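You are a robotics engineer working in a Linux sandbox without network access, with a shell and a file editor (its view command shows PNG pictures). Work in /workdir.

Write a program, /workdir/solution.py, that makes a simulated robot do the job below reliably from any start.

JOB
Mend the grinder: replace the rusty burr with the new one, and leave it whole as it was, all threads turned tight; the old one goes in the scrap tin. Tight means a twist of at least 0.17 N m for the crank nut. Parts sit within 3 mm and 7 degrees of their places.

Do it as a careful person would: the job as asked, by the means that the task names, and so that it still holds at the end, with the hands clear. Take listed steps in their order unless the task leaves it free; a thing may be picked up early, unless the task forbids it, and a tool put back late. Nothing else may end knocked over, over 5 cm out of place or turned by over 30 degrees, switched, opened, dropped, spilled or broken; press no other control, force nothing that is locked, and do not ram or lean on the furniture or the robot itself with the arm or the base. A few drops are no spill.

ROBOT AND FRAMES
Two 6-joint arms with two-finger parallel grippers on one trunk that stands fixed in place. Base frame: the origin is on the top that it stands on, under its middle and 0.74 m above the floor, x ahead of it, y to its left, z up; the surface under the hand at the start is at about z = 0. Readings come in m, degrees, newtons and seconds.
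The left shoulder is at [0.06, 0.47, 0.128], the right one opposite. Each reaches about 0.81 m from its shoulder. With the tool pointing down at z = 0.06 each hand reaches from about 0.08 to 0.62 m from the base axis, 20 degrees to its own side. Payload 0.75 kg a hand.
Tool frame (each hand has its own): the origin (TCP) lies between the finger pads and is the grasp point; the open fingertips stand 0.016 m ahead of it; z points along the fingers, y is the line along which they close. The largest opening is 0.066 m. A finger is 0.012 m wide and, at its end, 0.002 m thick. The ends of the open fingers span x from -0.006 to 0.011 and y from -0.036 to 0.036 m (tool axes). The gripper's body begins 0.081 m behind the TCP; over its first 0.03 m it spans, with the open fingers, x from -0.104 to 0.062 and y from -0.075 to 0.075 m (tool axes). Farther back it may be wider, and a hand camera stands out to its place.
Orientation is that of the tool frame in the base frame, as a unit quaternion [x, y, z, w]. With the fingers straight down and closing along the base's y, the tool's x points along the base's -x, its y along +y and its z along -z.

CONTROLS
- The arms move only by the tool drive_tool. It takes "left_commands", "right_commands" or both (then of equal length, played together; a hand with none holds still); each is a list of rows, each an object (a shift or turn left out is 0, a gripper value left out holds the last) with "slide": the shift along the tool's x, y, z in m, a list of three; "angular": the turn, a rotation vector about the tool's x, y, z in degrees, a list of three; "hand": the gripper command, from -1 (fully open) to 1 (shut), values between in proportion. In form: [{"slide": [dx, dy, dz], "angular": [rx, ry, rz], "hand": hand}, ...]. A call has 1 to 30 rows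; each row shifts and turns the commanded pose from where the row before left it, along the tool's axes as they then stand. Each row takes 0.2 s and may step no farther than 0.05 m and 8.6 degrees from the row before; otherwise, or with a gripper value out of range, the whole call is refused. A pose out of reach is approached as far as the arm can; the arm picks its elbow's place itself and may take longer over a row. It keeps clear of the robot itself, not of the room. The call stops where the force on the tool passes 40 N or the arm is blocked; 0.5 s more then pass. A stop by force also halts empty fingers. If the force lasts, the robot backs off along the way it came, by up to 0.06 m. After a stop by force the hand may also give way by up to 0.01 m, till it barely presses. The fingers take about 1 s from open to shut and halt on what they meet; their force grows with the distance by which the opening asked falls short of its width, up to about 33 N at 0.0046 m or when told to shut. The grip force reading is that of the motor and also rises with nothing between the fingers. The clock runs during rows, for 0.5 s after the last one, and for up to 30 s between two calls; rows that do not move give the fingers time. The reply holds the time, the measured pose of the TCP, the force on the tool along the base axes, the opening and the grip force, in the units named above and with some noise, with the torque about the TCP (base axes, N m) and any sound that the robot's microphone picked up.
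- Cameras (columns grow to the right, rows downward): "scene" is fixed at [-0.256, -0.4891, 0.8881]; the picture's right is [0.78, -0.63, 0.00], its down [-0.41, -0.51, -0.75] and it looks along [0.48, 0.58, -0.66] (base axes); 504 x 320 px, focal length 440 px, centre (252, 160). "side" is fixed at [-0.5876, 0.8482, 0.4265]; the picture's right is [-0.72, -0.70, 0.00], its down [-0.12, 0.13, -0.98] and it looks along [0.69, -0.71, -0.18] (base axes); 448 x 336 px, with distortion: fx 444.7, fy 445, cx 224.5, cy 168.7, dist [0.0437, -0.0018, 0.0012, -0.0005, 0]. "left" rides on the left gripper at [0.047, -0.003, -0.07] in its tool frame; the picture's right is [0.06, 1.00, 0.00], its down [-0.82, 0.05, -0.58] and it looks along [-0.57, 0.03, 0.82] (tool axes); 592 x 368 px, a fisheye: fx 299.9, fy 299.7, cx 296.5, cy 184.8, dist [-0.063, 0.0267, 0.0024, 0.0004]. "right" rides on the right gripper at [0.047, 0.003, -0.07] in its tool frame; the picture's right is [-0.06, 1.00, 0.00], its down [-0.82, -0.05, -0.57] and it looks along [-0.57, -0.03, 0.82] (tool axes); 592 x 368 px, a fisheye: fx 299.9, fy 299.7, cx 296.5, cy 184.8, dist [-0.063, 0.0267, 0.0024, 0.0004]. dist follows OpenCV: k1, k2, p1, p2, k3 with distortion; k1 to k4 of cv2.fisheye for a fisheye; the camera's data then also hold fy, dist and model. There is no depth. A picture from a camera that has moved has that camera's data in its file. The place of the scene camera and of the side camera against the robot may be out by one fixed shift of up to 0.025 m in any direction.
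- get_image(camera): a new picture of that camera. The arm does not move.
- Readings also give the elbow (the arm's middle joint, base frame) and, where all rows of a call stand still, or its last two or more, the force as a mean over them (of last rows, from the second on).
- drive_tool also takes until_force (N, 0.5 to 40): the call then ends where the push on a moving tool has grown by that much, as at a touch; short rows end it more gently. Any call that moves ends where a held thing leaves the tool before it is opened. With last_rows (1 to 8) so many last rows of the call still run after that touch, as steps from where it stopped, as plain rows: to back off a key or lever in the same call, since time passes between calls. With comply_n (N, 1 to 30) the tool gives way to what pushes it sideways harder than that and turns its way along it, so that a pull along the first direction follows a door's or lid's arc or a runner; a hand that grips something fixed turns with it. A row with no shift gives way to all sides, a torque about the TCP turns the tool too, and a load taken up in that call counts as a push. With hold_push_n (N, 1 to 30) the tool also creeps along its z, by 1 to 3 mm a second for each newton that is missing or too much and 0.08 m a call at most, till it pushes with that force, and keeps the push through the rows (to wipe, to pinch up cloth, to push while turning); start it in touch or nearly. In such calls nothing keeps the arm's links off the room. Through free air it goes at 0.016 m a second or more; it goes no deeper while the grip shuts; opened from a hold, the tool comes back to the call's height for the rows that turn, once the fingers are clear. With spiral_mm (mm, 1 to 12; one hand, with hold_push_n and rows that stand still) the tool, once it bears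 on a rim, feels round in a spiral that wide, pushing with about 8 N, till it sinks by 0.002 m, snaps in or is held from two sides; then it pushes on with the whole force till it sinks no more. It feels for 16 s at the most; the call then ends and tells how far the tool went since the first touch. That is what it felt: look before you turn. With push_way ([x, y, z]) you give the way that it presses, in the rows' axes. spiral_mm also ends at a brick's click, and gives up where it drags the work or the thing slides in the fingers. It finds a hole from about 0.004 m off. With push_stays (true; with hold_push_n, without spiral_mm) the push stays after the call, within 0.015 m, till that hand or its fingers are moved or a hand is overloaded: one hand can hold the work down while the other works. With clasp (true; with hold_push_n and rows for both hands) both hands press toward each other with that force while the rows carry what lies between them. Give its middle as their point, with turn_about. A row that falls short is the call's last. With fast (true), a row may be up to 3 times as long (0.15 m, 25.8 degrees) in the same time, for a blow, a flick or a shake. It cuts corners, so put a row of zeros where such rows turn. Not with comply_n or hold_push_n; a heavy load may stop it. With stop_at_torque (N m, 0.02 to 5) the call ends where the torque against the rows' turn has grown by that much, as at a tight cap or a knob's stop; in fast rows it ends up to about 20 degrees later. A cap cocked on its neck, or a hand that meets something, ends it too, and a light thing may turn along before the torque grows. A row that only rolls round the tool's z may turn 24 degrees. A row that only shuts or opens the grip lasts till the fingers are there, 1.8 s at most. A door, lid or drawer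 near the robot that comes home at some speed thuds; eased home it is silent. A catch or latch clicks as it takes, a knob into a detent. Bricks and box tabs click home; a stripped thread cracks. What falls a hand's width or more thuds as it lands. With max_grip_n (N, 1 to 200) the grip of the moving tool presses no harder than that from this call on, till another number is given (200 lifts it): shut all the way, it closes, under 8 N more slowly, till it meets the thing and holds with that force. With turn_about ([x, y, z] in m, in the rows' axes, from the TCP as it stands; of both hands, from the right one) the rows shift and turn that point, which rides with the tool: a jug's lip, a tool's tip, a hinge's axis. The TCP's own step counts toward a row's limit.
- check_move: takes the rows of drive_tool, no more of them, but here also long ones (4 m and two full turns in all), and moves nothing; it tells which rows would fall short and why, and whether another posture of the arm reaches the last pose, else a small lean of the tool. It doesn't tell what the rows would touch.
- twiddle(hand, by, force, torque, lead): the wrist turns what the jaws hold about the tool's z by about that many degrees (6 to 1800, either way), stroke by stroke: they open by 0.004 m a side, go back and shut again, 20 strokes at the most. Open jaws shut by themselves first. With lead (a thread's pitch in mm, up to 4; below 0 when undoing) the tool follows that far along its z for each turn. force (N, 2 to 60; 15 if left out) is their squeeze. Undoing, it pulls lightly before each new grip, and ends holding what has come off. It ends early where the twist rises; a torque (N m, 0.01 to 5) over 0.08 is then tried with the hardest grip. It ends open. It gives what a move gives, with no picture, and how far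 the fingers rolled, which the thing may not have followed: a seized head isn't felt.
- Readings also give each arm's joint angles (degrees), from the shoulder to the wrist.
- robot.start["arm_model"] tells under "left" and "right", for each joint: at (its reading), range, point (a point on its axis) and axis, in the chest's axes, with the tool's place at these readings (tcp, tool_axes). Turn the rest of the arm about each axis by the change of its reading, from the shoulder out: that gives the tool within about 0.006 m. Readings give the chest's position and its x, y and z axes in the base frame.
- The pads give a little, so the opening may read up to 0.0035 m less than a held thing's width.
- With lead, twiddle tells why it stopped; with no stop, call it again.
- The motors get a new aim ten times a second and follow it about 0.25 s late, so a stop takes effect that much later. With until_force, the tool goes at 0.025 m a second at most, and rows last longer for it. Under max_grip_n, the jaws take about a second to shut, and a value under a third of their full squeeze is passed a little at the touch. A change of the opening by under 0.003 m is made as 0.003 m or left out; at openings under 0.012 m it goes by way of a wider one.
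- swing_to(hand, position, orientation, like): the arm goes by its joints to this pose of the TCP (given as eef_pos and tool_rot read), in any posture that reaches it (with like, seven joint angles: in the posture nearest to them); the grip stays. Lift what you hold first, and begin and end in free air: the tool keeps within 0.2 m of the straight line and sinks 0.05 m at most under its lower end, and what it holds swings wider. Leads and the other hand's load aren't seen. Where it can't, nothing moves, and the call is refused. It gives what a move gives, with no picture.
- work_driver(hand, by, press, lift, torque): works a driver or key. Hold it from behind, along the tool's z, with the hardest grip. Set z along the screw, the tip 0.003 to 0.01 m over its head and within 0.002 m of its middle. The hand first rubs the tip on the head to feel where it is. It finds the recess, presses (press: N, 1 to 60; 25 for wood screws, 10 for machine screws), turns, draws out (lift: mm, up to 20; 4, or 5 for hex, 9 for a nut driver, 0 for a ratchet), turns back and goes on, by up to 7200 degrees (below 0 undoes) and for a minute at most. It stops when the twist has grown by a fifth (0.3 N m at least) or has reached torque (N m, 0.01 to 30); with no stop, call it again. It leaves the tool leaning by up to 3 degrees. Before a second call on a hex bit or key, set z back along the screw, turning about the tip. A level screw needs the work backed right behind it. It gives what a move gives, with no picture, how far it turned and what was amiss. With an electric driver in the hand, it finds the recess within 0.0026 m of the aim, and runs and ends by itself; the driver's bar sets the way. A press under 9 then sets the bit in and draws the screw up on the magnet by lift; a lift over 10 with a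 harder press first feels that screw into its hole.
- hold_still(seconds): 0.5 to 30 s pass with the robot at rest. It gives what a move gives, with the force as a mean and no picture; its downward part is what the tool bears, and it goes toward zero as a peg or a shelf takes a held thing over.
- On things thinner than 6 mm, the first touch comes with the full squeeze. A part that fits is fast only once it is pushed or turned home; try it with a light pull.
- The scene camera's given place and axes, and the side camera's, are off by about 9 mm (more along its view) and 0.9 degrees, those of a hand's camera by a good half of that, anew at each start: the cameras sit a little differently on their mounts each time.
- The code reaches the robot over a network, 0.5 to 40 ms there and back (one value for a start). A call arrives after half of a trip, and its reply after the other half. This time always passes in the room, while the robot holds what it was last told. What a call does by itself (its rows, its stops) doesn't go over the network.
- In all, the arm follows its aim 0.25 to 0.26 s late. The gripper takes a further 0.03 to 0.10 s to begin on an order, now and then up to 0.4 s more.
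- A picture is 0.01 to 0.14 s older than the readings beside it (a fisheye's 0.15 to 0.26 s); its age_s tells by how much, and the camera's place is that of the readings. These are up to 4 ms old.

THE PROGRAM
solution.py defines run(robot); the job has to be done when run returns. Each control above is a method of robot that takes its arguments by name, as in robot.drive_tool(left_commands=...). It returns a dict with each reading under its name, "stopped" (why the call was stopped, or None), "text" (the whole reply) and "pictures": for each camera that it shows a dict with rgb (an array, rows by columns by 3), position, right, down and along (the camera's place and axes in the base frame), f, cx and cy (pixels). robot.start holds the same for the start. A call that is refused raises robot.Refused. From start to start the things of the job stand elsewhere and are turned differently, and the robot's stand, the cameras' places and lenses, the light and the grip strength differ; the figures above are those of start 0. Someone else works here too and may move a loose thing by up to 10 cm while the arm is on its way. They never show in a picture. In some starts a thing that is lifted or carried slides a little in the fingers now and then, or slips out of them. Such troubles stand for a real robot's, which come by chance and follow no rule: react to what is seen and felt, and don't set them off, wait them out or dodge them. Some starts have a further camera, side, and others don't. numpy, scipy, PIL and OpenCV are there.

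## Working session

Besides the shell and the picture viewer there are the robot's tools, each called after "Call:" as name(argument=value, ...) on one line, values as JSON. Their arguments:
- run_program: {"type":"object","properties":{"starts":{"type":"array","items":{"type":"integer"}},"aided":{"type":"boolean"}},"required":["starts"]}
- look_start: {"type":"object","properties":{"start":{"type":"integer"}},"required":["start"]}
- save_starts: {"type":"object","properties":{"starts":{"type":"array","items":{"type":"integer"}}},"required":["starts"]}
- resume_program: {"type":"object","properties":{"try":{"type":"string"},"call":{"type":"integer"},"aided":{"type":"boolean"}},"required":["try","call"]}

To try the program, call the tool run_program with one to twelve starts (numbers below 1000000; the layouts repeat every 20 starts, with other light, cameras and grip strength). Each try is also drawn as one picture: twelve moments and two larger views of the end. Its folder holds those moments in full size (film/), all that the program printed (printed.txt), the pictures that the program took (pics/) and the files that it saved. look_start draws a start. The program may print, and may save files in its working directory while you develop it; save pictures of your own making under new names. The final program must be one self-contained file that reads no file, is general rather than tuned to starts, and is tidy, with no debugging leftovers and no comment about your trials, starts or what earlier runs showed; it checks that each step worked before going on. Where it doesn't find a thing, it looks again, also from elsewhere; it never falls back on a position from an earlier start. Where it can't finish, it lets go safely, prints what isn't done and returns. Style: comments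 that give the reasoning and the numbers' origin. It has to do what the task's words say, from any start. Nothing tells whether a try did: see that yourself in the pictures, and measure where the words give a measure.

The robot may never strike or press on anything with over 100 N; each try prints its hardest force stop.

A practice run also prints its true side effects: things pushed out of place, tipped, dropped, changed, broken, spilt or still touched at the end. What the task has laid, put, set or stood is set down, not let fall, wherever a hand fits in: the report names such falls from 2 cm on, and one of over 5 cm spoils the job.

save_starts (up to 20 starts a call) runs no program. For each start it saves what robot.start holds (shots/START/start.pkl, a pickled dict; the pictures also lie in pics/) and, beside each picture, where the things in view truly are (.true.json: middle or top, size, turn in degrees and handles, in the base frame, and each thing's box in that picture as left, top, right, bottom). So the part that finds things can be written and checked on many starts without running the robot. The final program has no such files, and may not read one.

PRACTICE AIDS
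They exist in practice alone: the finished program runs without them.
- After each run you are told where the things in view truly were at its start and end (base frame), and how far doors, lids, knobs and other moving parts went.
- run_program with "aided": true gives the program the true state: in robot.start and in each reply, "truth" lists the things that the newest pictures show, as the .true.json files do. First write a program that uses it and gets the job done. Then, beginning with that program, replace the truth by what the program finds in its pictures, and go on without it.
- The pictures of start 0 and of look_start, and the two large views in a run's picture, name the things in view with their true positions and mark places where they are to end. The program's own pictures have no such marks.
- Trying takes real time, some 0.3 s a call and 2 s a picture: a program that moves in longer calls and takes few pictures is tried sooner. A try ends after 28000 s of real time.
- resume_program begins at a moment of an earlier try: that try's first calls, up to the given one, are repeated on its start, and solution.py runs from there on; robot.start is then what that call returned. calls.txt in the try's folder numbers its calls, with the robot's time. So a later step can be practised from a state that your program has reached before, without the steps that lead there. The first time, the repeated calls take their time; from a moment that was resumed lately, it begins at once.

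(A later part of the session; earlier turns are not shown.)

```bash
cd /workdir && cat src/c_model.py
```

```text
# ---------------------------------------------------------------- the things of the job

OPEN = 0.066
# The middle of the pads' last centimetre, in the tool frame.
PAD = np.array([4, 0, 14]) * MM
SHAFT_TIP = 194 * MM
TIN_FLOOR = 4 * MM
ALL_ROUND = range(-165, 181, 15)

# A disc or ring by which a thing is first noticed: material, centre, inner and outer radius.
Blob = namedtuple("Blob", "stuff centre inner outer")
# The tool's pose in a part's frame, the opening that it reads there, and how awkward that is.
Grip = namedtuple("Grip", "T width cost")


class Thing:
    """Something to be found in pictures. Its sizes are in mm, measured in close pictures; those
    of the grinder's parts are given as they sit in the whole grinder, crank toward -y.

    It looks the same after a turn by period (0: any turn). rests are the ways it can lie on a
    table, as a tilt about y after a turn about z, in degrees.
    """

    def __init__(self, name, solids, blobs, period=2 * math.pi, rests=((0, 0),)):
        self.name, self.solids, self.period = name, solids, period
        self.blobs = [Blob(stuff, np.array(centre) * MM, inner * MM, outer * MM)
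                      for stuff, centre, inner, outer in blobs]
        self.rests = [rot([0, tilt * DEG, 0]) @ rot(turn * DEG * UP) for tilt, turn in rests]
        self.hull = np.vstack([solid.hull for solid in solids])
        self.foot = self.hull[:, 2].min()
        self.middle = pose((self.hull.min(0) + self.hull.max(0)) / 2)
        self.T, self.seen = None, False

    def points(self, T=None):
        return apply(self.T if T is None else T, self.hull)

    def centre(self, T=None):
        return ((self.T if T is None else T) @ self.middle)[:3, 3]

    def lying(self, place, R):
        """The pose with the turn R whose middle is over place and whose lowest point is at it."""
        T = pose(place, R) @ inv(self.middle)
        return raised(T, place[2] - self.points(T)[:, 2].min())


class Part(Thing):
    """A thing that is carried. On the way to its seat it has to enter something at each of the
    heights in gates. With its grips it can be seated; rescues take it up however it has fallen.
    On its side it rests just as well after a turn about its axis by roll."""

    def __init__(self, name, solids, blobs, period, rests, roll, gates, grips, rescues):
        super().__init__(name, solids, blobs, period, rests)
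        self.gates, self.grips, self.rescues = [gate * MM for gate in gates], grips, rescues
        self.pad = apply(grips[0].T, PAD)[2]
        self.clear = max(self.gates[0], SHAFT_TIP - self.foot)
        self.layings = np.array([rest @ rot(turn * DEG * UP) for rest in self.rests
                                 for turn in range(0, 360, roll)])

    def clearance(self, grip, ups):
        """The open hand's least height over a table on which the part lies, for each of the
        directions ups in its frame. The hand may lean 4 degrees more than is read."""
        shape = hand_points(opening(grip.width))
        hand = apply(grip.T, shape) @ ups.T - 4 * DEG * (PAD[2] - shape[:, 2:])
        return hand.min(0) - (self.hull @ ups.T).min(0)

    def laying(self, grip, upright_worth=2.0):
        """The best way to lay the part down with a grip, and its price. That counts the part's
        tilt, the hand's lean and, most of all, any want of room for the hand."""
        ups = self.layings[:, 2]
        cost = (upright_worth * np.arccos(ups[:, 2].clip(-1, 1)) + slant(-ups @ grip.T[:3, 2])
                + 2 * np.maximum(0, -self.clearance(grip, ups)) / MM)
        return self.layings[cost.argmin()], cost.min()


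def slant(cosine):
    """The price of a hand that leans from straight down: 1 at 45 degrees."""
    return (np.arccos(np.clip(cosine, -1, 1)) / (45 * DEG)) ** 2


def grips_on(pad, width, turns, leans, at=(0, 0), point=PAD, cost=0.0):
    """Grips across an upright cylinder, with the given point of the tool at the height pad."""
    return [Grip(pose(np.array([*at, pad]) * MM, downward(turn * DEG, lean * DEG)) @ pose(-point),
                 width * MM, cost) for turn in turns for lean in leans]


def opening(width):
    return min(OPEN, width + 0.024)


def body():
    """Bare steel only mirrors what is round it, so it hides things but gives no outline."""
    return Thing("grinder", [
        Box("wood", (-60.2, 60.2), (-60.2, 60.2), (88.8, 97)),
        Box("wood", (-54.5, 54.5), (-54.5, 54.5), (10, 88.8)),
        Box("wood", (-61.2, 61.2), (-77, 77), (0, 10)),
        Box("mirror", (-72, -54), (-7, 7), (27, 41)),
        Lathe("black", [(31.9, 97), (31.9, 107.5), (26, 107.5)], rims=[0, 1]),
        Lathe("mirror", [(5, 97), (5, 180), (3, 180), (3, 194), (0, 194)], rims=[]),
    ], [("green", (0, 0, 150), 24, 48)])


def tin():
    walls = ([Box("red", x, (-53, 53), (0, 25)) for x in ((-63, -62), (62, 63))]
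             + [Box("red", (-63, 63), y, (0, 25)) for y in ((-53, -52), (52, 53))])
    return Thing("scrap tin", [Box("red", (-62, 62), (-52, 52), (0, 4))] + walls,
                 [("red", (0, 0, 15), 0, 58)], math.pi)


def nut():
    """It is held on the wrist's axis, so that the last joint alone can turn it."""
    return Part("crank nut", [
        Lathe("brass", [(3.2, 181), (7, 181), (7, 186), (12.1, 186), (12.1, 195), (3.2, 195),
                        (3.2, 181)], rims=[0, 1, 3, 4, 5], sharp=True),
    ], [("brass", (0, 0, 190), 4, 12)], 0, [(0, 0), (43, 0), (90, 0), (180, 0)], roll=15,
        gates=[13], grips=grips_on(185.5, 23.8, ALL_ROUND, [0], point=PAD * UP),
        rescues=grips_on(188.5, 23.8, ALL_ROUND, ALL_ROUND))


def crank():
    """It tumbles about its long arm, so a rescue takes the knob along that, clear of the arm."""
    return Part("crank", [
        Lathe("black", [(4, 169), (10.9, 169), (10.9, 181), (4, 181)], rims=[1, 2]),
        Box("black", (-6.9, 6.9), (-89, 0), (169.5, 174)),
        Lathe("wood", [(7, 174), (7, 181.1), (12.9, 189), (12.9, 203.9), (10.6, 207.5), (7, 209),
                       (0, 209)], rims=range(6), at=(0, -82.2)),
    ], [("wood", (0, -82.2, 197), 0, 12), ("black", (0, 0, 175), 4, 11)], 2 * math.pi,
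        [(tilt, 0) for tilt in (0, 75, -75, 132, -132)], roll=360,
        gates=[25, 11], grips=grips_on(175, 21.5, (-90, 90), [12]),
        rescues=grips_on(196, 25.5, ALL_ROUND, range(-120, 121, 15), at=(0, -82.2)))


def hopper():
    """Its enamel is so glossy that the cone's outside may take any colour. A rescue takes the
    hub from above or, as it barely fits between the fingers, at some cost the collar from below."""
    return Part("hopper", [
        Lathe("green", [(50.3, 151), (50.3, 152), (47.7, 152), (25.5, 118), (25.5, 107),
                        (29.1, 107), (29.1, 119.5)], rims=[0, 1, 4, 5], sharp=True),
        Lathe("any", [(29.1, 119.5), (50.3, 151)], rims=[1]),
        Lathe("green", [(5, 138), (10.9, 138), (10.9, 169), (5, 169)], rims=[1, 2], sharp=True),
        Box("green", (-4, 4), (-44, 44), (142, 147), sharp=True),
    ], [("green", (0, 0, 145), 20, 46)], math.pi, [(0, 0), (64, 0), (157, 0), (180, 0)], roll=15,
        gates=[56, 42, 12], grips=grips_on(153, 21.5, (-90, 90), [12]),
        rescues=grips_on(160, 21.5, ALL_ROUND, range(-45, 46, 15))
        + grips_on(113, 57.5, ALL_ROUND, [*range(-180, -104, 10), *range(110, 180, 10)], cost=1))


def burr(name, face, wall):
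    """A ring with two ears, held above them for its seat and between them for a rescue from
    below. The new one's faces look grey, while its walls mirror the table."""
    ears = [Box(face, (-8.4, 8.4), y, (97, 106), sharp=True) for y in ((24, 32.1), (-32.1, -24))]
    return Part(name, [
        Lathe(face, [(24.9, 118.3), (24.9, 119), (20.6, 119)], rims=[1, 2], sharp=True),
        Lathe(face, [(16.6, 97), (24.9, 97), (24.9, 97.7)], rims=[1], sharp=True),
        Lathe(wall, [(24.9, 97.7), (24.9, 118.3)], rims=[]),
        Lathe(wall, [(20.6, 119), (16.6, 97)], rims=[]),
    ] + ears, [(face, (0, 0, 108), 17, 25)], math.pi,
        [(0, 0), (90, -30), (90, 0), (90, 30), (180, 0)], roll=180, gates=[11],
        grips=[grip for turn in range(-60, 61, 15) for grip in
               grips_on(114.3, 49.5, (turn - 90, turn + 90), (12, 24), cost=(turn / 60) ** 2)],
        rescues=grips_on(114.3, 49.5, ALL_ROUND, range(-45, 46, 15))
        + grips_on(108, 49.5, (-120, -90, -60, 60, 90, 120), ALL_ROUND))


@functools.lru_cache
def hand_points(width):
    """Points on the underside of the fingers, their rail, the camera and the motor's box."""
    half = width / MM / 2
    blocks = [((0, 10), (half, half + 3), 16), ((-8, 14), (half, half + 10), -6),
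              ((-18, 18), (half, half + 20), -28), ((-27, 20), (half, half + 32), -52),
              ((-28, 28), (0, 80), -72), ((40, 66), (0, 22), -58), ((-104, -50), (0, 45), -94),
              ((-50, 62), (0, 45), -100)]
    points = np.vstack([Box("black", x, y, (z, z)).hull for x, y, z in blocks])
    return np.unique(np.vstack([points, points * (1, -1, 1)]), axis=0)


def finger_edges(width):
    """Three straight outline edges of each finger, as (side, from, to) in the tool frame."""
    for side in (-1, 1):
        near, far = (np.array([x * MM, side * width / 2, 16 * MM]) for x in (9.6, -0.8))
        yield side, far + 55 * MM * np.array([-0.37, side * 0.10, -1]), far
        yield side, far, near
        yield side, near, near + 22 * MM * np.array([0.20, side * 0.43, -1])


def finger_outline(view, width, T):
    points, tangents = [], []
    for side, a, b in finger_edges(width):
        share = np.linspace(0.12, 0.88, max(8, int(np.linalg.norm(b - a) / (1.5 * MM))))
        points.append(a + np.outer(share, b - a))
        tangents.append(np.tile(side * (b - a), (len(share), 1)))
    points = apply(T, np.vstack(points))
    pixels, normals = normals_of(view, points, np.vstack(tangents) @ T[:3, :3].T)
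    keep = view.shows(pixels)
    return Outline(points[keep], pixels[keep], normals[keep], np.full(keep.sum(), "black"))


def hide_fingers(view, width, T):
    """Marks the pixels that the fingers and their carriers cover."""
    for side in (-1, 1):
        corners = np.array([(-27, 7, -54), (-0.8, 0, 16), (9.6, 0, 16), (13.6, 8.6, -4),
                            (17, 30, -20), (18, 70, -22), (-27, 90, -54)]) * (MM, side * MM, MM)
        corners[:, 1] += side * width / 2
        rim = np.vstack([np.linspace(a, b, 10) for a, b in zip(corners, np.roll(corners, -1, 0))])
        shape = [np.round(view.project(apply(T, rim))).astype(np.int32)]
        cv2.fillPoly(view.hidden, shape, 1)
        cv2.polylines(view.hidden, shape, True, 1, 7)
    view.hidden[view.rays(np.dstack(np.meshgrid(np.arange(view.width), np.arange(view.height))))
                [..., 2] < 0.47] = 1
```

```bash
cd /workdir && cat src/d_hand.py
```

```text
# ---------------------------------------------------------------- one arm and its camera

JOINTS = [0, 1, 3, 4, 5, 6]
# Friction lets each joint stand anywhere within this band round its command (measured by
# running the joints slowly to and fro).
PLAY = np.array([0.72, 1.45, 1.2, 0.35, 0.5, 0.65]) * DEG
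# From arm_model: the wrist lies this far behind the TCP, and two links of about equal length
# join it to the shoulder. At REACH the elbow is still bent by 15 degrees.
WRIST, LINK, REACH = 0.2, 0.303, 0.601


class Hand:
    """An arm. Its poses are true ones: the readings plus joint offsets found by its camera."""

    def __init__(self, robot, side):
        self.robot, self.side = robot, side
        model, chest = robot.start["arm_model"][side], np.array(robot.start["chest position"])
        self.tool = pose(np.array(model["tcp"]) + chest, square_up(model["tool_axes"]))
        self.points, axes = np.array(model["point"])[JOINTS] + chest, np.array(model["axis"])[JOINTS]
        # The arms mirror each other. Here the last joint of both counts the way a nut is undone.
        self.signs = np.r_[np.ones(5), -np.sign(axes[5] @ self.tool[:3, 2])]
        self.axes = axes * (self.signs / np.linalg.norm(axes, axis=1))[:, None]
        self.at = np.radians(model["at"])[JOINTS] * self.signs
        self.shoulder = self.points[1]
        self.offset, self.sag = np.zeros(6), np.zeros(6)
        self.load, self.held, self.squeezed = None, None, 0.0
        self.read(robot.start)
        view = View(robot.start["pictures"][side])
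        self.eye = inv(self.T) @ view.T
        self.eye_known = self.find_fingers(view)
        self.reset_command()

    def fk(self, q):
        """Tool pose and Jacobian at joint angles q."""
        T, axes, points = np.eye(4), [], []
        for axis, point, angle in zip(self.axes, self.points, q - self.at):
            axes.append(T[:3, :3] @ axis)
            points.append(apply(T, point))
            R = rot(axis * angle)
            T = T @ pose(point - R @ point, R)
        T, axes = T @ self.tool, np.array(axes)
        return T, np.vstack([np.cross(axes, T[:3, 3] - np.array(points)).T, axes.T])

    def ik(self, T, q):
        """Joint readings near q that bring the tool truly to T, or None."""
        q = q + self.offset
        for _ in range(40):
            now, J = self.fk(q)
            error = gap(now, T)
            if np.abs(error).max() < 5e-6:
                return q - self.offset
            step = np.linalg.solve(J.T @ J + 1e-6 * np.eye(6), J.T @ error)
            q = q + step * min(1, 0.4 / np.abs(step).max())
            q[2] = max(q[2], 3 * DEG)
        return None

    @property
    def T(self):
        return self.fk(self.q + self.offset)[0]

    def bearing(self, place):
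        return math.atan2(place[1] - self.shoulder[1], place[0] - self.shoulder[0])

    def roll_at(self, T):
        """The last joint's angle with the tool at T."""
        return wrap(heading_of(T) - self.bearing(T[:3, 3]))

    def links(self, T):
        """Wrist and elbow with the tool at T."""
        wrist = T[:3, 3] - WRIST * T[:3, 2]
        out = wrist - self.shoulder
        over = UP - out * out[2] / (out @ out)
        rise = math.sqrt(max(0.0, LINK ** 2 - out @ out / 4))
        return wrist, self.shoulder + out / 2 + rise * over / np.linalg.norm(over)

    def strain(self, T):
        """0 for an easy posture, rising to about 1 at a joint's limit, and infinite beyond.
        A wrist that is nearly straight spins wildly for small moves, so that is a limit too."""
        wrist, elbow = self.links(T)
        span, forearm = np.linalg.norm(wrist - self.shoulder), (wrist - elbow) / LINK
        bend = math.acos(np.clip(forearm @ T[:3, 2], -1, 1))
        hinge, lateral = np.cross(forearm, T[:3, 2]), toward(self.bearing(wrist) + math.pi / 2)
        roll = abs(math.atan2(hinge @ T[:3, 0], hinge @ T[:3, 1]))
        if (span > REACH or math.hypot(*(wrist - self.shoulder)[:2]) < 0.16 or roll > 160 * DEG
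                or abs(self.roll_at(T)) > 160 * DEG or not 20 * DEG < bend < 123 * DEG
                or hinge @ lateral < 0):
            return math.inf
        return (max(0.0, span - 0.54) / (REACH - 0.54)) ** 2 + 0.5 * (roll / math.pi) ** 2

    def headroom(self, T):
        """How far the tool can rise from T."""
        out = self.links(T)[0] - self.shoulder
        return min(math.sqrt(max(0.0, REACH ** 2 - out[:2] @ out[:2])) - out[2], 0.38 - T[2, 3])

    def between(self, A, B, share):
        """A pose on the way from A to B that turns the way the last joint's range allows."""
        turn = (self.bearing(B[:3, 3]) + self.roll_at(B)) - (self.bearing(A[:3, 3]) + self.roll_at(A))
        tilt = rotvec(rot(-turn * UP) @ B[:3, :3] @ A[:3, :3].T)
        return pose(A[:3, 3] + share * (B[:3, 3] - A[:3, 3]),
                    rot(share * turn * UP) @ rot(share * tilt) @ A[:3, :3])

    def read(self, reply):
        side = self.side
        told = pose(reply[side + "_eef_pos"],
                    Rotation.from_quat(reply[side + "_tool_rot"]).as_matrix())
        q = np.radians(reply[side + "_joint angles"])[JOINTS] * self.signs
        # Angles come in steps of 0.1 degree, the place in steps of 0.1 mm: blend the two.
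        T, J = self.fk(q)
        weight = np.repeat([1 / 1e-4, 1 / 1.2e-3], 3)
        A = J * weight[:, None]
        self.q = q + np.linalg.solve(A.T @ A + np.eye(6) / 8e-4 ** 2, A.T @ (gap(T, told) * weight))
        self.width = reply[side + "_gripper_width"]
        self.force = np.array(reply[side + "_wrist_force"])
        self.twist = reply[side + "_ft_torque"][2]
        return reply

    def reset_command(self):
        """Rows count from the commanded pose, which no reading tells. A swing of no length sets
        it to where the arm stands; where that is refused, it is near there anyway."""
        self.command, T = self.q.copy(), self.fk(self.q)[0]
        with contextlib.suppress(self.robot.Refused):
            self.read(self.robot.swing_to(
                hand=self.side, position=T[:3, 3].tolist(),
                orientation=Rotation.from_matrix(T[:3, :3]).as_quat().tolist(),
                like=np.insert(self.q * self.signs / DEG, 2, 0).tolist()))

    def rows(self, commands):
        """The rows from joint command to joint command, cut where they would be too long."""
        last = self.command
        for q in commands:
            step = gap(np.eye(4), inv(self.fk(last)[0]) @ self.fk(q)[0])
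            rolls = np.array_equal(q[:5], last[:5])
            count = math.ceil(max(1, np.linalg.norm(step[:3]) / 0.045,
                                  np.linalg.norm(step[3:]) / ((20 if rolls else 8) * DEG)))
            poses = [self.fk(between)[0] for between in np.linspace(last, q, count + 1)]
            for before, after in zip(poses, poses[1:]):
                step = gap(np.eye(4), inv(before) @ after)
                yield {"slide": step[:3].tolist(), "angular": (step[3:] / DEG).tolist()}
            last = q

    def send(self, commands, rest=0, **options):
        """Drives through joint commands and stands still for rest rows. Tells if it was stopped."""
        rows, stopped = list(self.rows(commands)) + [{}] * rest, None
        while rows and not stopped:
            call, rows = {self.side + "_commands": rows[:30]}, rows[30:]
            stopped = self.read(self.robot.drive_tool(**call, **options))["stopped"]
        self.command = commands[-1].copy()
        if stopped:
            self.reset_command()
        if self.load and (abs(self.width - self.squeezed) > 5 * MM
                          or "left the tool" in (stopped or "")):
            part = self.load
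            self.let_go()
            raise Setback(f"the {part.name} slipped out of the fingers")
        if stopped and not (options and "torque" in stopped):
            raise Setback(f"the {self.side} arm {stopped}")
        return bool(stopped)

    def follow(self, path, touching=False):
        """Runs through joint readings, leading each joint by half its play the way it turns.
        What a joint still trails by in free air is its sag under the load."""
        for piece in np.array_split(np.array(path), math.ceil(len(path) / 27)):
            start, last, command = self.q, self.q, self.command
            sense, commands = np.zeros(6), []
            for q in piece:
                turns = np.abs(q - last) > 0.1 * DEG
                sense = np.where(turns, np.sign(q - last), sense)
                command = np.where(turns, q + self.sag + 0.85 * sense * PLAY / 2, command)
                last = np.where(turns, q, last)
                commands.append(command)
            self.send(commands, rest=1)
            slid = (sense != 0) & (np.abs(self.q - start) > 0.3 * DEG) & (not touching)
            lag = self.command - self.q - 0.85 * sense * PLAY / 2
            self.sag += slid * 0.5 * (lag - self.sag)

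    def line(self, *poses, step=0.015, touching=False):
        """Moves the tool in straight lines through poses, by step or 6 degrees a row at most."""
        start, q, path = self.T, self.q, []
        for T in poses:
            turn = np.linalg.norm(gap(start, self.between(start, T, 0.25))[3:]) * 4
            count = max(1, math.ceil(np.linalg.norm(T[:3, 3] - start[:3, 3]) / step),
                        math.ceil(turn / (6 * DEG)))
            for i in range(1, count + 1):
                q = self.ik(self.between(start, T, i / count), q)
                if q is None:
                    raise Setback(f"the {self.side} arm cannot reach {np.round(T[:3, 3], 3)}")
                path.append(q)
            start = T
        self.follow(path, touching)

    def settle(self, T, within=0.5 * MM, tries=8):
        """Creeps onto T, by choice with the joints that friction already lets slide that way.
        Joints that stick and slip cannot make the smallest steps, so each try asks for less."""
        weight = np.array([1, 1, 0.5, 0.08, 0.08, 0.08])
        for _ in range(tries):
            now, J = self.fk(self.q + self.offset)
            error = gap(now, T)
            if (math.hypot(*error[:2]) < within and abs(error[2]) < 3 * within
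                    and np.linalg.norm(error[3:]) < max(0.8 * DEG, within / 0.06)):
                return True
            within *= 1.2
            A, lag = J * weight[:, None], self.command - self.q - self.sag
            lever = np.linalg.norm(A, axis=0)
            slack = np.maximum(0, 0.4 - np.r_[lag / PLAY, -lag / PLAY])
            cost = np.diag(np.tile(lever, 2) * (0.12 + 0.7 * slack))
            both = nnls(np.vstack([np.c_[A, -A], cost]), np.r_[error * weight, np.zeros(12)])[0]
            step = both[:6] - both[6:]
            jump = np.sign(step) * np.maximum(0, 0.275 * PLAY - np.sign(step) * lag)
            step = np.clip((np.abs(step) * lever > 0.2 * MM) * (step + jump), -2 * DEG, 2 * DEG)
            self.send([self.command + step])
        return False

    def roll(self, to, step=20 * DEG, **options):
        """Turns the last joint alone; tells whether a stop ended that early."""
        angles = np.linspace(self.command[5], to, 2 + int(abs(to - self.command[5]) / step))
        return self.send([np.r_[self.command[:5], angle] for angle in angles[1:]], 2, **options)

    def relax(self):
        """Takes the push off, so that nothing springs when the fingers open."""
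        self.send([self.q + self.sag])

    def jaws(self, width):
        rows = [{"hand": float(np.clip(1 - 2 * width / OPEN, -1, 1))}]
        self.read(self.robot.drive_tool(**{self.side + "_commands": rows}))

    def take(self, part, grip):
        self.jaws(0)
        if abs(self.width - grip.width) > 3 * MM:
            raise Setback(f"the fingers did not close on the {part.name}")
        # The fingers have pushed it to the middle between them.
        held = inv(self.T) @ part.T
        self.load, self.squeezed = part, self.width
        self.held = pose((0, -(held @ grip.T)[1, 3], 0)) @ held

    @property
    def grip(self):
        return Grip(inv(self.held), self.squeezed, 0)

    def let_go(self, width=None):
        if self.load:
            self.load.T, self.load.seen, self.load = self.T @ self.held, False, None
        self.jaws(width or opening(max(self.width, self.squeezed)))

    def look(self):
        """A picture taken at rest, with the camera's true place and the fingers masked out."""
        self.read(self.robot.hold_still(seconds=0.5))
        view = View(self.robot.get_image(camera=self.side)["pictures"][self.side])
        view.T = self.T @ self.eye
        if not self.eye_known and self.width > OPEN - MM:
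            self.eye_known = self.find_fingers(view)
            view.T = self.T @ self.eye
        hide_fingers(view, self.width, inv(self.eye))
        return view

    def find_fingers(self, view):
        """Finds how the camera sits on the hand, from the open fingers' outline."""
        guess = inv(self.eye)
        edge = finger_outline(view, self.width, guess)
        steps = np.arange(-22, 23, 2.0) * MM
        shifts = np.stack(np.meshgrid(steps, steps, steps), -1).reshape(-1, 3)
        black = cv2.GaussianBlur(view.like["black"], (0, 0), 3)
        at, out = view.project(edge.points[::3, None] + shifts), 5 * edge.normals[::3, None]
        best = shifts[(sample(black, at - out) - sample(black, at + out)).mean(0).argmax()]
        found = fit(view, lambda T: finger_outline(view, self.width, T), pose(best) @ guess,
                    [5 * MM] * 3 + [0.35 * DEG, 0.15 * DEG, 0.35 * DEG], pose(PAD))
        say("fingers", self.side, found.share, mmdeg(gap(self.eye, inv(found.T))))  #D
        if found.share > 0.8:
            self.eye = inv(found.T)
        return found.share > 0.8
```

```bash
cd /workdir && cat src/e_room.py
```

```text
# ---------------------------------------------------------------- finding things

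def table_grid(cell):
    x, y = np.meshgrid(np.arange(-0.15, 0.75, cell), np.arange(-0.7, 0.7, cell), indexing="ij")
    return np.dstack([x, y, 0 * x])


def disc(radius, cell):
    n = math.ceil(radius / cell)
    return np.hypot(*np.mgrid[-n:n + 1, -n:n + 1]) * cell


def places_of(view, blob, height, count=6):
    """Places at which the picture, seen as a map at some height, shows a blob."""
    cell = max(2 * MM, blob.outer / 12)
    grid = table_grid(cell) + height * UP
    like, shown = (np.float32(a) for a in view.match(blob.stuff, grid))
    r = disc(2.1 * blob.outer, cell)

    def mean(inner, outer):
        mask = (r >= inner) & (r <= outer)
        mask = np.float32(mask / mask.sum())
        return cv2.filter2D(like, -1, mask) / np.maximum(cv2.filter2D(shown, -1, mask), 0.7)

    score = mean(blob.inner, blob.outer) - 1.5 * mean(1.6 * blob.outer, 2.1 * blob.outer)
    for _ in range(count):
        i, j = np.unravel_index(score.argmax(), score.shape)
        if score[i, j] < 0.15:
            return
        score[np.linalg.norm(grid - grid[i, j], axis=2) < 1.5 * blob.outer] = 0
        yield grid[i, j]


def guesses(view, thing, blob, place, level):
    """For each way a thing can rest on a level, the turns that lay its outline best round its
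    blob, seen toward place. From one turn tried to the next it moves by about 7 pixels."""
    eye = view.T[:3, 3]
    pixel = np.linalg.norm(place - eye) / view.focal[0]
    extent = np.linalg.norm(thing.hull - blob.centre, axis=1).max()
    step = np.clip(7 * pixel / extent, 4 * DEG, 20 * DEG)
    for rest in thing.rests:
        height = apply(thing.lying(level * UP, rest), blob.centre)[2]
        at = eye + (place - eye) * (height - eye[2]) / (place[2] - eye[2])
        period = thing.period if abs(rest[2, 2]) > 0.99 else 2 * math.pi
        poses = [pose(at, rot(yaw * UP) @ rest) @ pose(-blob.centre)
                 for yaw in np.linspace(0, period, 1 + int(period / step), endpoint=False)]
        scores = np.array([best_shift(view, outline(view, thing.solids, inv(view.T) @ T),
                                      (4 * MM + 0.1 * extent) / pixel)[1] for T in poses])
        peaks = scores * (scores >= np.maximum(np.roll(scores, 1), np.roll(scores, -1)))
        yield from (poses[i] for i in np.argsort(-peaks)[:3] if peaks[i] > 0)


def identify(view, thing, poses, others=()):
    """The best fit from any of the poses: resting as guessed, or leaning on something. A ring
    fits nearly as well at any turn, so all turns are tried for its ears or its bar."""
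    def refit(T, tilt=0.6, **options):
        return measure(view, thing, T, (8, 8, 3, tilt, tilt, 10), others,
                       about=inv(T) @ pose(thing.centre(T)), **options)

    fits = sorted((refit(T, shift=18) for T in poses), key=evidence, reverse=True)
    fits = [found for found in fits[:3] if found.count]
    if not fits or len(thing.rests) == 1:
        return fits[0] if fits else NO_FIT
    for found in fits[:2] if thing.period == math.pi else ():
        if abs(found.T[2, 2]) > 0.9:
            fits += [refit(found.T @ upright(0, 0, 0, turn * DEG)) for turn in range(15, 180, 15)]
    best = max(fits, key=evidence)
    leaning = max((refit(found.T, 15) for found in [best] + fits[:3] if found.count), key=evidence)
    return leaning if evidence(leaning) > 1.15 * evidence(best) else best


def measure(view, thing, guess, spread, others=(), solids=None, about=None, **options):
    """Fits a thing near the pose guess; others are (thing, pose) pairs that may hide it."""
    eye = inv(view.T)
    hiding = [(solid, eye @ T) for other, T in others for solid in other.solids]
    spread = np.array(spread) * np.repeat([MM, DEG], 3)
    found = fit(view, lambda T: outline(view, solids or thing.solids, T, hiding, spacing=4),
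                eye @ guess, spread, thing.middle if about is None else about, **options)
    trace(view, thing, solids or thing.solids, hiding, guess, found)  #D
    return found._replace(T=view.T @ found.T)


def evidence(found):
    """Edge points that bear a fit out, less half as many as do not."""
    return found.count * (1.5 - 0.5 / max(found.share, 0.01))


# ---------------------------------------------------------------- where there is room

class Room:
    """Maps of the table: the heights of what stands on it, and where it was seen to be bare."""

    CELL = 5 * MM
    # Room kept round obstacles, sideways and above: at the least, and by choice.
    MARGINS = ((7 * MM, 3 * MM), (25 * MM, 18 * MM))

    def __init__(self, shoulders):
        self.grid = table_grid(self.CELL)
        self.robot = np.float32(self.within((0, 0), 0.06))
        for shoulder in shoulders:
            self.robot += 0.03 * self.within(shoulder, 0.14) + 0.12 * self.within(shoulder, 0.07)
        # Till the leaflet is found, its height may be met anywhere.
        self.leaflet = np.full_like(self.robot, 0.265)

    def within(self, place, radius):
        return np.linalg.norm(self.grid[..., :2] - place[:2], axis=2) < radius

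    def cells(self, points):
        cells = np.round((points[..., :2] - self.grid[0, 0, :2]) / self.CELL).astype(int)
        return np.clip(cells, 0, np.array(self.robot.shape) - 1)

    def at(self, chart, points):
        cells = self.cells(points)
        return chart[cells[..., 0], cells[..., 1]]

    def heights(self, things):
        heights = np.maximum(self.robot, self.leaflet)
        for thing in things:
            for solid in thing.solids:
                points, layer = apply(thing.T, solid.hull), np.zeros_like(heights)
                cv2.fillConvexPoly(layer, cv2.convexHull(np.int32(self.cells(points)[:, ::-1])),
                                   float(points[:, 2].max()))
                heights = np.maximum(heights, layer)
        return heights

    def floors(self, things):
        """For each of the margins, the height that any point of the hand has to stay above."""
        heights = self.heights(things)
        return [cv2.dilate(np.where(heights > TIN_FLOOR + 3 * MM, heights + above, -1).astype(np.float32),
                           np.uint8(disc(beside, self.CELL) <= beside + MM))
                for beside, above in self.MARGINS]

    def depths(self, floors, hand, T, points):
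        """How far the tool at T has to rise to clear each floor; the forearm counts too."""
        wrist, elbow = hand.links(T)
        side = 0.03 * toward(hand.bearing(wrist) + math.pi / 2)
        arm = np.linspace(wrist, elbow, 16) - 0.035 * UP
        points = np.vstack([apply(T, points), arm, arm + side, arm - side])
        return np.array([(self.at(floor, points) - points[:, 2]).max() for floor in floors])

    def bare(self, view):
        """Where a picture shows the table top, and which cells it shows at all."""
        like, shown = view.match("table", self.grid)
        return cv2.medianBlur(np.float32(like), 3) > 0.5, shown

    def find_leaflet(self, views, near):
        """The leaflet is an easel 0.42 m wide: find its foot line, with table before it and
        paper behind it. From there it rises to 0.265 m within 0.09 m and is 0.195 m deep."""
        table = np.any([self.bare(view)[0] for view in views], 0)
        paper = np.any([view.match("steel", self.grid)[0] > 0.5 for view in views], 0) & ~table
        chart = np.float32(paper) - table
        x, y = np.mgrid[-45:46, -45:46] * self.CELL
        best = (0.3, None, None)
        for yaw in np.arange(-60, 61, 2) * DEG:
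            depth, along = x * math.cos(yaw) + y * math.sin(yaw), y * math.cos(yaw) - x * math.sin(yaw)
            mask = np.sign(depth) * (np.abs(depth) < 0.03) * (np.abs(along) < 0.21)
            score = cv2.filter2D(chart, -1, np.float32(mask / np.abs(mask).sum()),
                                 borderType=cv2.BORDER_CONSTANT) * self.within(near, 0.33)
            if score.max() > best[0]:
                best = (score.max(), self.grid.reshape(-1, 3)[score.argmax()], yaw)
        _, foot, yaw = best
        say("leaflet", best[0], foot, yaw and yaw / DEG)  #D
        if foot is None:
            return False
        depth, along = (self.grid - foot) @ toward(yaw), (self.grid - foot) @ toward(yaw + math.pi / 2)
        self.leaflet = np.float32(np.clip(depth * 0.265 / 0.09, 0.01, 0.265)
                                  * ((depth > -5 * MM) & (depth < 0.2) & (np.abs(along) < 0.22)))
        return True

    def route(self, floors, hand, goal, points):
        """The shortest way to goal: straight or bowed to a side, and lifted over what is below.
        A load is raised before it goes across, so that it is never swung toward a thing."""
        start, best = hand.T, (math.inf, None)
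        line = goal[:3, 3] - start[:3, 3]
        turn = abs(hand.roll_at(goal) - hand.roll_at(start))
        shares = np.linspace(0, 1, 3 + int(max(np.linalg.norm(line) / 0.012, turn / (5 * DEG))))
        straight = [hand.between(start, goal, share) for share in shares]
        aside = toward(math.atan2(line[1], line[0]) + math.pi / 2)
        for bow in (0, 0.06, -0.06, 0.12, -0.12, 0.2, -0.2):
            poses = [pose(bow * math.sin(math.pi * s) * aside) @ T for s, T in zip(shares, straight)]
            least, wanted = np.array([self.depths(floors, hand, T, points) for T in poses]).T
            lowest = np.array([apply(T, points)[:, 2].min() for T in poses])
            least, wanted = np.maximum(least, -lowest), np.maximum(wanted, 0.018 - lowest)
            most = np.array([hand.headroom(T) for T in poses])
            lifts = taut(shares, np.clip(wanted, 0, 0.3))
            if hand.load:
                level = np.array([T[2, 3] for T in poses])
                lifts = np.maximum.accumulate((level + lifts)[::-1])[::-1] - level
            lifts = np.minimum(lifts, most)
            poses = [raised(T, lift) for T, lift in zip(poses, lifts)]
            if (least > lifts).any():
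                continue
            poses.append(goal)
            places = np.array([T[:3, 3] for T in [start] + poses])
            cost = (np.linalg.norm(np.diff(places, axis=0), axis=1).sum() + abs(bow)
                    + 10 * np.clip(wanted - lifts, 0, 0.03).max())
            best = min(best, (cost, poses), key=lambda option: option[0])
        return best[1]


def taut(x, y):
    """The heights of a string pulled tight over the points (x, y)."""
    corners = []
    for point in zip(x, y):
        while len(corners) > 1:
            (x0, y0), (x1, y1) = corners[-2:]
            if (y1 - y0) * (point[0] - x0) > (point[1] - y0) * (x1 - x0):
                break
            corners.pop()
        corners.append(point)
    return np.interp(x, *zip(*corners))
```

```bash
cd /workdir && cat src/f_scene.py
```

```text
# ---------------------------------------------------------------- what is where

class Scene:
    """Knows where the things are, moves the hands among them and looks at them."""

    def __init__(self, robot):
        self.hands = [Hand(robot, "left"), Hand(robot, "right")]
        self.room = Room([hand.shoulder for hand in self.hands])
        self.body, self.tin = body(), tin()
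        self.nut, self.crank, self.hopper = nut(), crank(), hopper()
        self.old, self.new = burr("rusty burr", "rust", "rust"), burr("new burr", "steel", "mirror")
        self.everything = [self.body, self.tin, self.nut, self.crank, self.hopper, self.old, self.new]
        # How unsure the joint offsets of both arms are, and the grinder's x, y and turn.
        self.doubt = np.diag(np.r_[np.tile([0.6, 0.7, 0.9, 2.5, 2.5, 2.5], 2) * DEG,
                                   0.05, 0.05, 10 * DEG] ** 2)

    def things(self, *but):
        held = [hand.load for hand in self.hands]
        return [thing for thing in self.everything
                if thing.T is not None and thing not in held and thing not in but]

    def over(self, below, place, reach):
        return below.T is not None and (np.abs(apply(inv(below.T), place)[:2]) < reach).all()

    def mounted(self, thing):
        return thing is self.body or (thing.T is not None and tilt_of(thing.T) < 30 * DEG and
                                      self.over(self.body, apply(thing.T, thing.foot * UP), 0.03))

    def in_tin(self, place):
        return self.over(self.tin, place, (0.062, 0.052))

    def grinder(self):
        return [thing for thing in self.things() if self.mounted(thing)]

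    def misfit(self, part):
        """Shift and turn of a part against its place in the grinder."""
        about = pose(part.foot * UP)
        error = gap(about, inv(self.body.T) @ part.T @ about)
        error[5] = wrap(error[5], part.period) if part.period else 0
        return error

    def lies(self, part):
        """Seated means well within the task's 3 mm and 7 degrees."""
        if self.mounted(part):
            error = self.misfit(part)
            near = np.linalg.norm(error[:3]) < 2.8 * MM and np.linalg.norm(error[3:]) < 6.5 * DEG
            return "seat" if near else "grinder"
        if not self.in_tin(part.centre()):
            return "table"
        inside = np.abs(apply(inv(self.tin.T), part.points())[:, :2]) < (0.066, 0.056)
        return "tin" if inside.all() and part.centre()[2] < TIN_FLOOR + 0.03 else "brim"

    # ------------------------------------------------------------ moving about

    def shape(self, hand):
        points = hand_points(hand.width)
        return np.vstack([points, hand.load.points(hand.held)]) if hand.load else points

    def travel(self, hand, goal):
        """One arm moves at a time, while the other waits over its own side of the table."""
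        for other in self.hands:
            if other is not hand:
                self.rest(other)
        self.go(hand, goal)

    def go(self, hand, goal):
        route = self.room.route(self.room.floors(self.things()), hand, goal, self.shape(hand))
        if route is None:
            raise Setback(f"the {hand.side} hand has no clear way to {np.round(goal[:3, 3], 2)}")
        if not hand.load:
            route = route[:-2:2] + route[-2:]
        hand.line(*route, step=0.015 if hand.load else 0.027)

    def rest(self, hand):
        place = (0.28, hand.shoulder[1], 0.32)
        if np.linalg.norm(hand.T[:3, 3] - place) > 0.05:
            self.go(hand, pose(place, downward(0)))

    def viewpoint(self, hand, target, distance, heading=None):
        """A pose that shows target just under the fingertips, 22 degrees from the tool's z."""
        heading = hand.bearing(target) if heading is None else heading
        floors, shape = self.room.floors(self.things()), self.shape(hand)
        heights = self.room.heights([thing for thing in self.things()
                                     if np.linalg.norm((thing.centre() - target)[:2]) > 0.03])
        options = []
        for turn, lean, further in itertools.product((0, 25, -25, 50, -50, 90, -90),
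                                                     (0, 10, 20, 30), (1, 1.25, 1.6)):
            R = downward(heading + turn * DEG, lean * DEG)
            eye = target - distance * further * R @ (-math.sin(22 * DEG), 0, math.cos(22 * DEG))
            T, sight = pose(eye - R @ hand.eye[:3, 3], R), np.linspace(eye, target, 30)[:-3]
            cost = abs(turn) / 60 + lean / 30 + 2 * (further - 1) + hand.strain(T)
            if (cost < math.inf and hand.headroom(T) > 0
                    and self.room.depths(floors, hand, T, shape)[1] < 0):
                hidden = self.leaflet_found and (self.room.at(heights, sight) > sight[:, 2]).any()
                options.append((cost + 3 * hidden, T))
        return min(options, key=lambda option: option[0])[1] if options else None

    def look_at(self, hand, target, distance, heading=None):
        T = self.viewpoint(hand, target, distance, heading)
        if T is None:
            return None
        if np.linalg.norm(gap(hand.T, T) * (1, 1, 1, 0.1, 0.1, 0.1)) > 0.015:
            self.travel(hand, T)
        return hand.look()

    def nearest(self, place):
        busy = [hand for hand in self.hands if hand.load]
        return busy[0] if busy else min(
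            self.hands, key=lambda hand: np.linalg.norm(hand.shoulder[:2] - place[:2]))

    # ------------------------------------------------------------ measuring

    def around(self, place, *but):
        """What may hide a thing at place."""
        return ([(thing, thing.T) for thing in self.things(*but) if thing.seen
                 and np.linalg.norm((thing.centre() - place)[:2]) < 0.2]
                + [(hand.load, hand.T @ hand.held) for hand in self.hands
                   if hand.load and hand.load not in but])

    def calibrate(self, hand, view, found):
        """The grinder stands upright and fast, so its picture tells how far the joints' readings
        are off. A Kalman step; the offsets drift a little with posture and load."""
        mine = slice(0, 6) if hand is self.hands[0] else slice(6, 12)
        in_camera, about = inv(view.T) @ found.T @ self.body.middle, self.body.middle

        def error(x):
            camera = hand.fk(hand.q + x[mine])[0] @ hand.eye
            return gap(about, inv(upright(x[12], x[13], 0, x[14])) @ camera @ in_camera)

        P = self.doubt
        P[mine, mine] += np.eye(6) * (0.1 * DEG) ** 2
        noise = (np.linalg.inv(found.info + np.eye(6))
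                 + np.diag(np.repeat([0.1 * MM, 0.1 * DEG], 3) ** 2))
        x = before = np.r_[self.hands[0].offset, self.hands[1].offset, self.body.T[:2, 3],
                           yaw_of(self.body.T)]
        say("  calibrate", hand.side, mmdeg(error(x)), round(found.share, 2), found.count)  #D
        for _ in range(3):
            J = np.array([error(x + 1e-6 * unit) - error(x) for unit in np.eye(15)]).T / 1e-6
            gain = P @ J.T @ np.linalg.inv(J @ P @ J.T + noise)
            x = before - gain @ (error(x) + J @ (before - x))
        self.doubt = P - gain @ J @ P
        hand.offset = x[mine]
        self.hands[0].offset, self.hands[1].offset = x[:6], x[6:12]
        shift = upright(x[12], x[13], 0, x[14]) @ inv(self.body.T)
        for thing in self.grinder():
            thing.T = shift @ thing.T
        view.T = hand.T @ hand.eye

    def sight(self, hand, view):
        """Corrects a hand by the grinder, if the picture shows enough of it."""
        whole = [self.body] + [self.hopper] * (self.hopper in self.things() and self.hopper.seen
                                               and self.lies(self.hopper) == "seat")
        solids = [solid for thing in whole for solid in thing.solids]
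        others = self.around(self.body.T[:3, 3], *whole)
        for options in ({"reaches": (6, 4, 3, 2, 2)}, {"shift": 24}):
            found = measure(view, self.body, self.body.T, (4, 4, 4, 1.5, 1.5, 1.5), others, solids,
                            **options)
            if found.sure and found.count > 60:
                self.calibrate(hand, view, found)
                return True
        return False

    def face_grinder(self, hand, heading=None):
        """A close picture of the grinder, by which the hand has been corrected."""
        heading = hand.bearing(self.body.T[:3, 3]) if heading is None else heading
        for turn, distance in ((0, 0.22), (0, 0.28), (30, 0.25), (-30, 0.25)):
            view = self.look_at(hand, self.body.T[:3, 3] + 0.11 * UP, distance, heading + turn * DEG)
            if view and self.sight(hand, view):
                return view
        raise Setback("the grinder is not to be seen where it stood")

    def sighting(self, view, thing):
        """The best fit of a thing on the table or in the tin: as it was, else anyhow."""
        heights, eye = self.room.heights([self.body]), view.T[:3, 3]

        def in_sight(place):
            sight = np.linspace(place, eye, 60)
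            return (np.linalg.norm(place - eye) < 0.6
                    and (self.room.at(heights, sight) < sight[:, 2] + 0.03).all())

        def level(place):
            return TIN_FLOOR * (thing is not self.tin and self.in_tin(place))

        best = NO_FIT
        if thing.T is not None and not self.mounted(thing):
            place = thing.centre()
            guess = thing.lying(place * (1, 1, 0) + level(place) * UP, thing.T[:3, :3])
            best = identify(view, thing, [guess], self.around(place, thing))
        say("    known", thing.name, round(best.share, 2), best.count)  #D
        for blob in thing.blobs:
            if best.sure and best.share > 0.8:
                break
            for place in filter(in_sight, places_of(view, blob, blob.centre[2] - thing.foot)):
                found = identify(view, thing, guesses(view, thing, blob, place, level(place)),
                                 self.around(place, thing))
                say("    blob", place, round(found.share, 2), found.count, round(tilt_of(found.T) / DEG))  #D
                if found.sure and evidence(found) > 1.15 * evidence(best) * best.sure:
                    best = found
        return best if best.sure else NO_FIT

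    def spot(self, view, thing):
        found = self.sighting(view, thing)
        if found.count:
            self.note(thing, found.T)
        return found.count > 0

    def note(self, thing, T):
        """Of a thing's poses that look alike, the one nearest to the last known is kept."""
        if thing.T is not None:
            turn = yaw_of(inv(thing.T) @ T)
            T = T @ upright(0, 0, 0, (wrap(turn, thing.period) if thing.period else 0) - turn)
        lean = np.cross(T[:3, 2], UP) * np.sign(T[2, 2])
        if np.linalg.norm(lean) < 5 * DEG:
            T = pose(thing.centre(T), rot(lean) @ T[:3, :3]) @ inv(thing.middle)
        thing.T, thing.seen = T, True
        say("  note", thing.name, versus(thing))  #D

    def spot_mounted(self, view, part):
        """Finds a part on the grinder: in its seat, or stuck on the way there."""
        others, best = self.around(self.body.T[:3, 3], part), NO_FIT
        yaw, about = yaw_of(self.body.T), pose(part.pad * UP)
        for height in [0] + part.gates + [THREAD] * (part is self.nut):
            turns = np.arange(0, part.period or 1, 20 * DEG) if height else [0]
            # Till the nut clamps it, the crank hangs to its knob's side by 4 degrees.
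            for turn, droop in itertools.product(turns, [0, 4 * DEG][:1 + (part is self.crank)]):
                guess = (upright(*self.body.T[:2, 3], height, yaw + turn) @ about
                         @ pose(R=rot([droop, 0, 0])) @ inv(about))
                found = measure(view, part, guess, (0.6, 0.6, 3, 2, 2, 8), others, about=about)
                best = max(best, found, key=lambda f: f.share * f.sure)
            if best.share > 0.7:
                break
        if best.sure:
            if part.period and abs(wrap(yaw_of(best.T) - yaw_of(part.T))) > part.period / 2:
                best = best._replace(T=best.T @ upright(0, 0, 0, part.period))
            part.T, part.seen = best.T, True
            say("  mounted", part.name, mmdeg(self.misfit(part)), round(best.share, 2), versus(part))  #D
        return best.sure

    def weigh(self, hand, view):
        """Measures how the part sits in the fingers. They centre it between them and keep it
        parallel to them, but it may slide or swing along the pads, or have rolled as they shut."""
        part, best = hand.load, NO_FIT
        others, pad = self.around(hand.T[:3, 3], part), pose(PAD)
        turns = (0, 12, -12, 24, -24) if part in (self.old, self.new) else (0,)
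        for swing in (0, 8, -8, 18, -18):
            for turn in turns:
                held = (pad @ pose(R=rot([0, swing * DEG, 0])) @ inv(pad) @ hand.held
                        @ upright(0, 0, 0, turn * DEG))
                found = measure(view, part, hand.T @ held, (3, 1, 3, 1, 4, 3), others,
                                about=inv(held) @ pad)
                best = max(best, found, key=lambda f: f.share * f.sure)
            if best.share > 0.75:
                break
        if best.sure:
            held = inv(hand.T) @ best.T
            say("  weigh", part.name, mmdeg(gap(hand.held @ pose(part.pad * UP), held @ pose(part.pad * UP))), round(best.share, 2), best.count)  #D
            hand.held = held
        return best.sure

    # ------------------------------------------------------------ searching

    def lookouts(self, near):
        """Pictures of the table, beginning at the place near and going farther and farther."""
        places = [np.array([x, y, 0.0]) for x in (0.12, 0.27, 0.42) for y in np.linspace(-0.4, 0.4, 6)]
        places.sort(key=lambda place: np.linalg.norm(place[:2] - near[:2]))
        first = near * (1, 1, 0)
        for place, turn, distance in ([(first, 0, 0.25), (first, 50, 0.33)]
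                                      + [(place, 0, 0.38) for place in places]):
            hand = self.nearest(place)
            if self.room.at(self.room.leaflet * self.leaflet_found, place) < 0.1:
                view = self.look_at(hand, place, distance, hand.bearing(place) + turn * DEG)
                if view:
                    yield view

    def confirm(self, hand, thing):
        """A close look, which tells a thing from a chance likeness to it."""
        place = thing.centre()
        heading = heading_of(hand.T) if abs(hand.roll_at(hand.T)) < 1 else None
        view = self.look_at(hand, place, 0.25 if thing is self.tin else 0.2, heading)
        found = self.sighting(view, thing) if view else NO_FIT
        if evidence(found) > 30:
            self.note(thing, found.T)
        return evidence(found) > 30

    def locate(self, thing, hand=None):
        """Looks for a thing where it was last, then round about."""
        near = self.body.T[:3, 3] if thing.T is None else thing.centre()
        hand, thing.seen = hand or self.nearest(near), False
        if self.over(self.body, near, 0.11) and near[2] > 0.09:
            heading = heading_of(hand.T) if abs(hand.roll_at(hand.T)) < 1 else hand.bearing(near)
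            for turn in (0, 50):
                if self.spot_mounted(self.face_grinder(hand, heading + turn * DEG), thing):
                    return
        elif thing.T is not None and self.confirm(hand, thing):
            return
        for view in self.lookouts(near):
            if self.spot(view, thing) and self.confirm(self.nearest(thing.centre()), thing):
                return
        raise Trouble(f"the {thing.name} is not to be found")

    def find_grinder(self, hand):
        """Finds the whole grinder with a hand whose readings may still be off by degrees."""
        solids = self.body.solids + self.hopper.solids + self.crank.solids
        side, blob = np.sign(hand.shoulder[1]), self.body.blobs[0]
        places = [(x, side * y, 0.1) for y in (0.05, 0.2, -0.1, 0.35) for x in (0.25, 0.15, 0.38)]
        if self.body.T is not None:
            places = [self.body.T[:3, 3] + 0.1 * UP] + places
        for place in places:
            view = self.look_at(hand, np.array(place), 0.32)
            for x, y, _ in places_of(view, blob, blob.centre[2]) if view else ():
                found = max((measure(view, self.body, upright(x, y, 0, yaw * DEG),
                                     (15, 15, 15, 4, 4, 10), (), solids,
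                                     reaches=(16, 12, 9, 6, 4, 3, 2, 2))
                             for yaw in range(0, 360, 30)), key=lambda f: f.share * f.count)
                if found.sure and found.count > 100:
                    if self.body.T is None:
                        for thing in (self.body, self.nut, self.crank, self.hopper, self.old):
                            thing.T, thing.seen = upright(*found.T[:2, 3], 0, yaw_of(found.T)), True
                    self.calibrate(hand, view, found)
                    return True
        return False

    def survey(self):
        """Each hand is corrected by the grinder from three sides and then maps its half."""
        self.leaflet_found, views = False, []
        hands = sorted(self.hands, key=lambda hand: abs(hand.T[1, 3]))
        for hand in hands:
            if not self.find_grinder(hand):
                raise Trouble(f"the {hand.side} hand does not find the grinder")
            place = self.body.T[:3, 3]
            for turn in (-40, 40):
                view = self.look_at(hand, place + 0.1 * UP, 0.28, hand.bearing(place) + turn * DEG)
                if view and self.sight(hand, view):
                    views.append(view)
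            for out, heading in ((0.05, 0), (0.2, 0)):
                view = self.look_at(hand, place + (0.05, out * np.sign(hand.shoulder[1]), 0), 0.38, heading)
                if view:
                    views.append(view)
        self.leaflet_found = self.room.find_leaflet(views, self.body.T[:3, 3])
        if not self.leaflet_found:
            raise Trouble("the leaflet is not to be found, so it cannot be kept clear of")
        # From here on the grinder is the fixed point that the hands are corrected by.
        self.doubt[12:], self.doubt[:, 12:] = 0, 0
        say("survey", versus(self.body), [hand.offset / DEG for hand in self.hands])  #D
        for thing in (self.tin, self.new):
            found = max((self.sighting(view, thing) for view in views), key=evidence)
            if evidence(found) > 40:
                self.note(thing, found.T)
            else:
                self.locate(thing)
```

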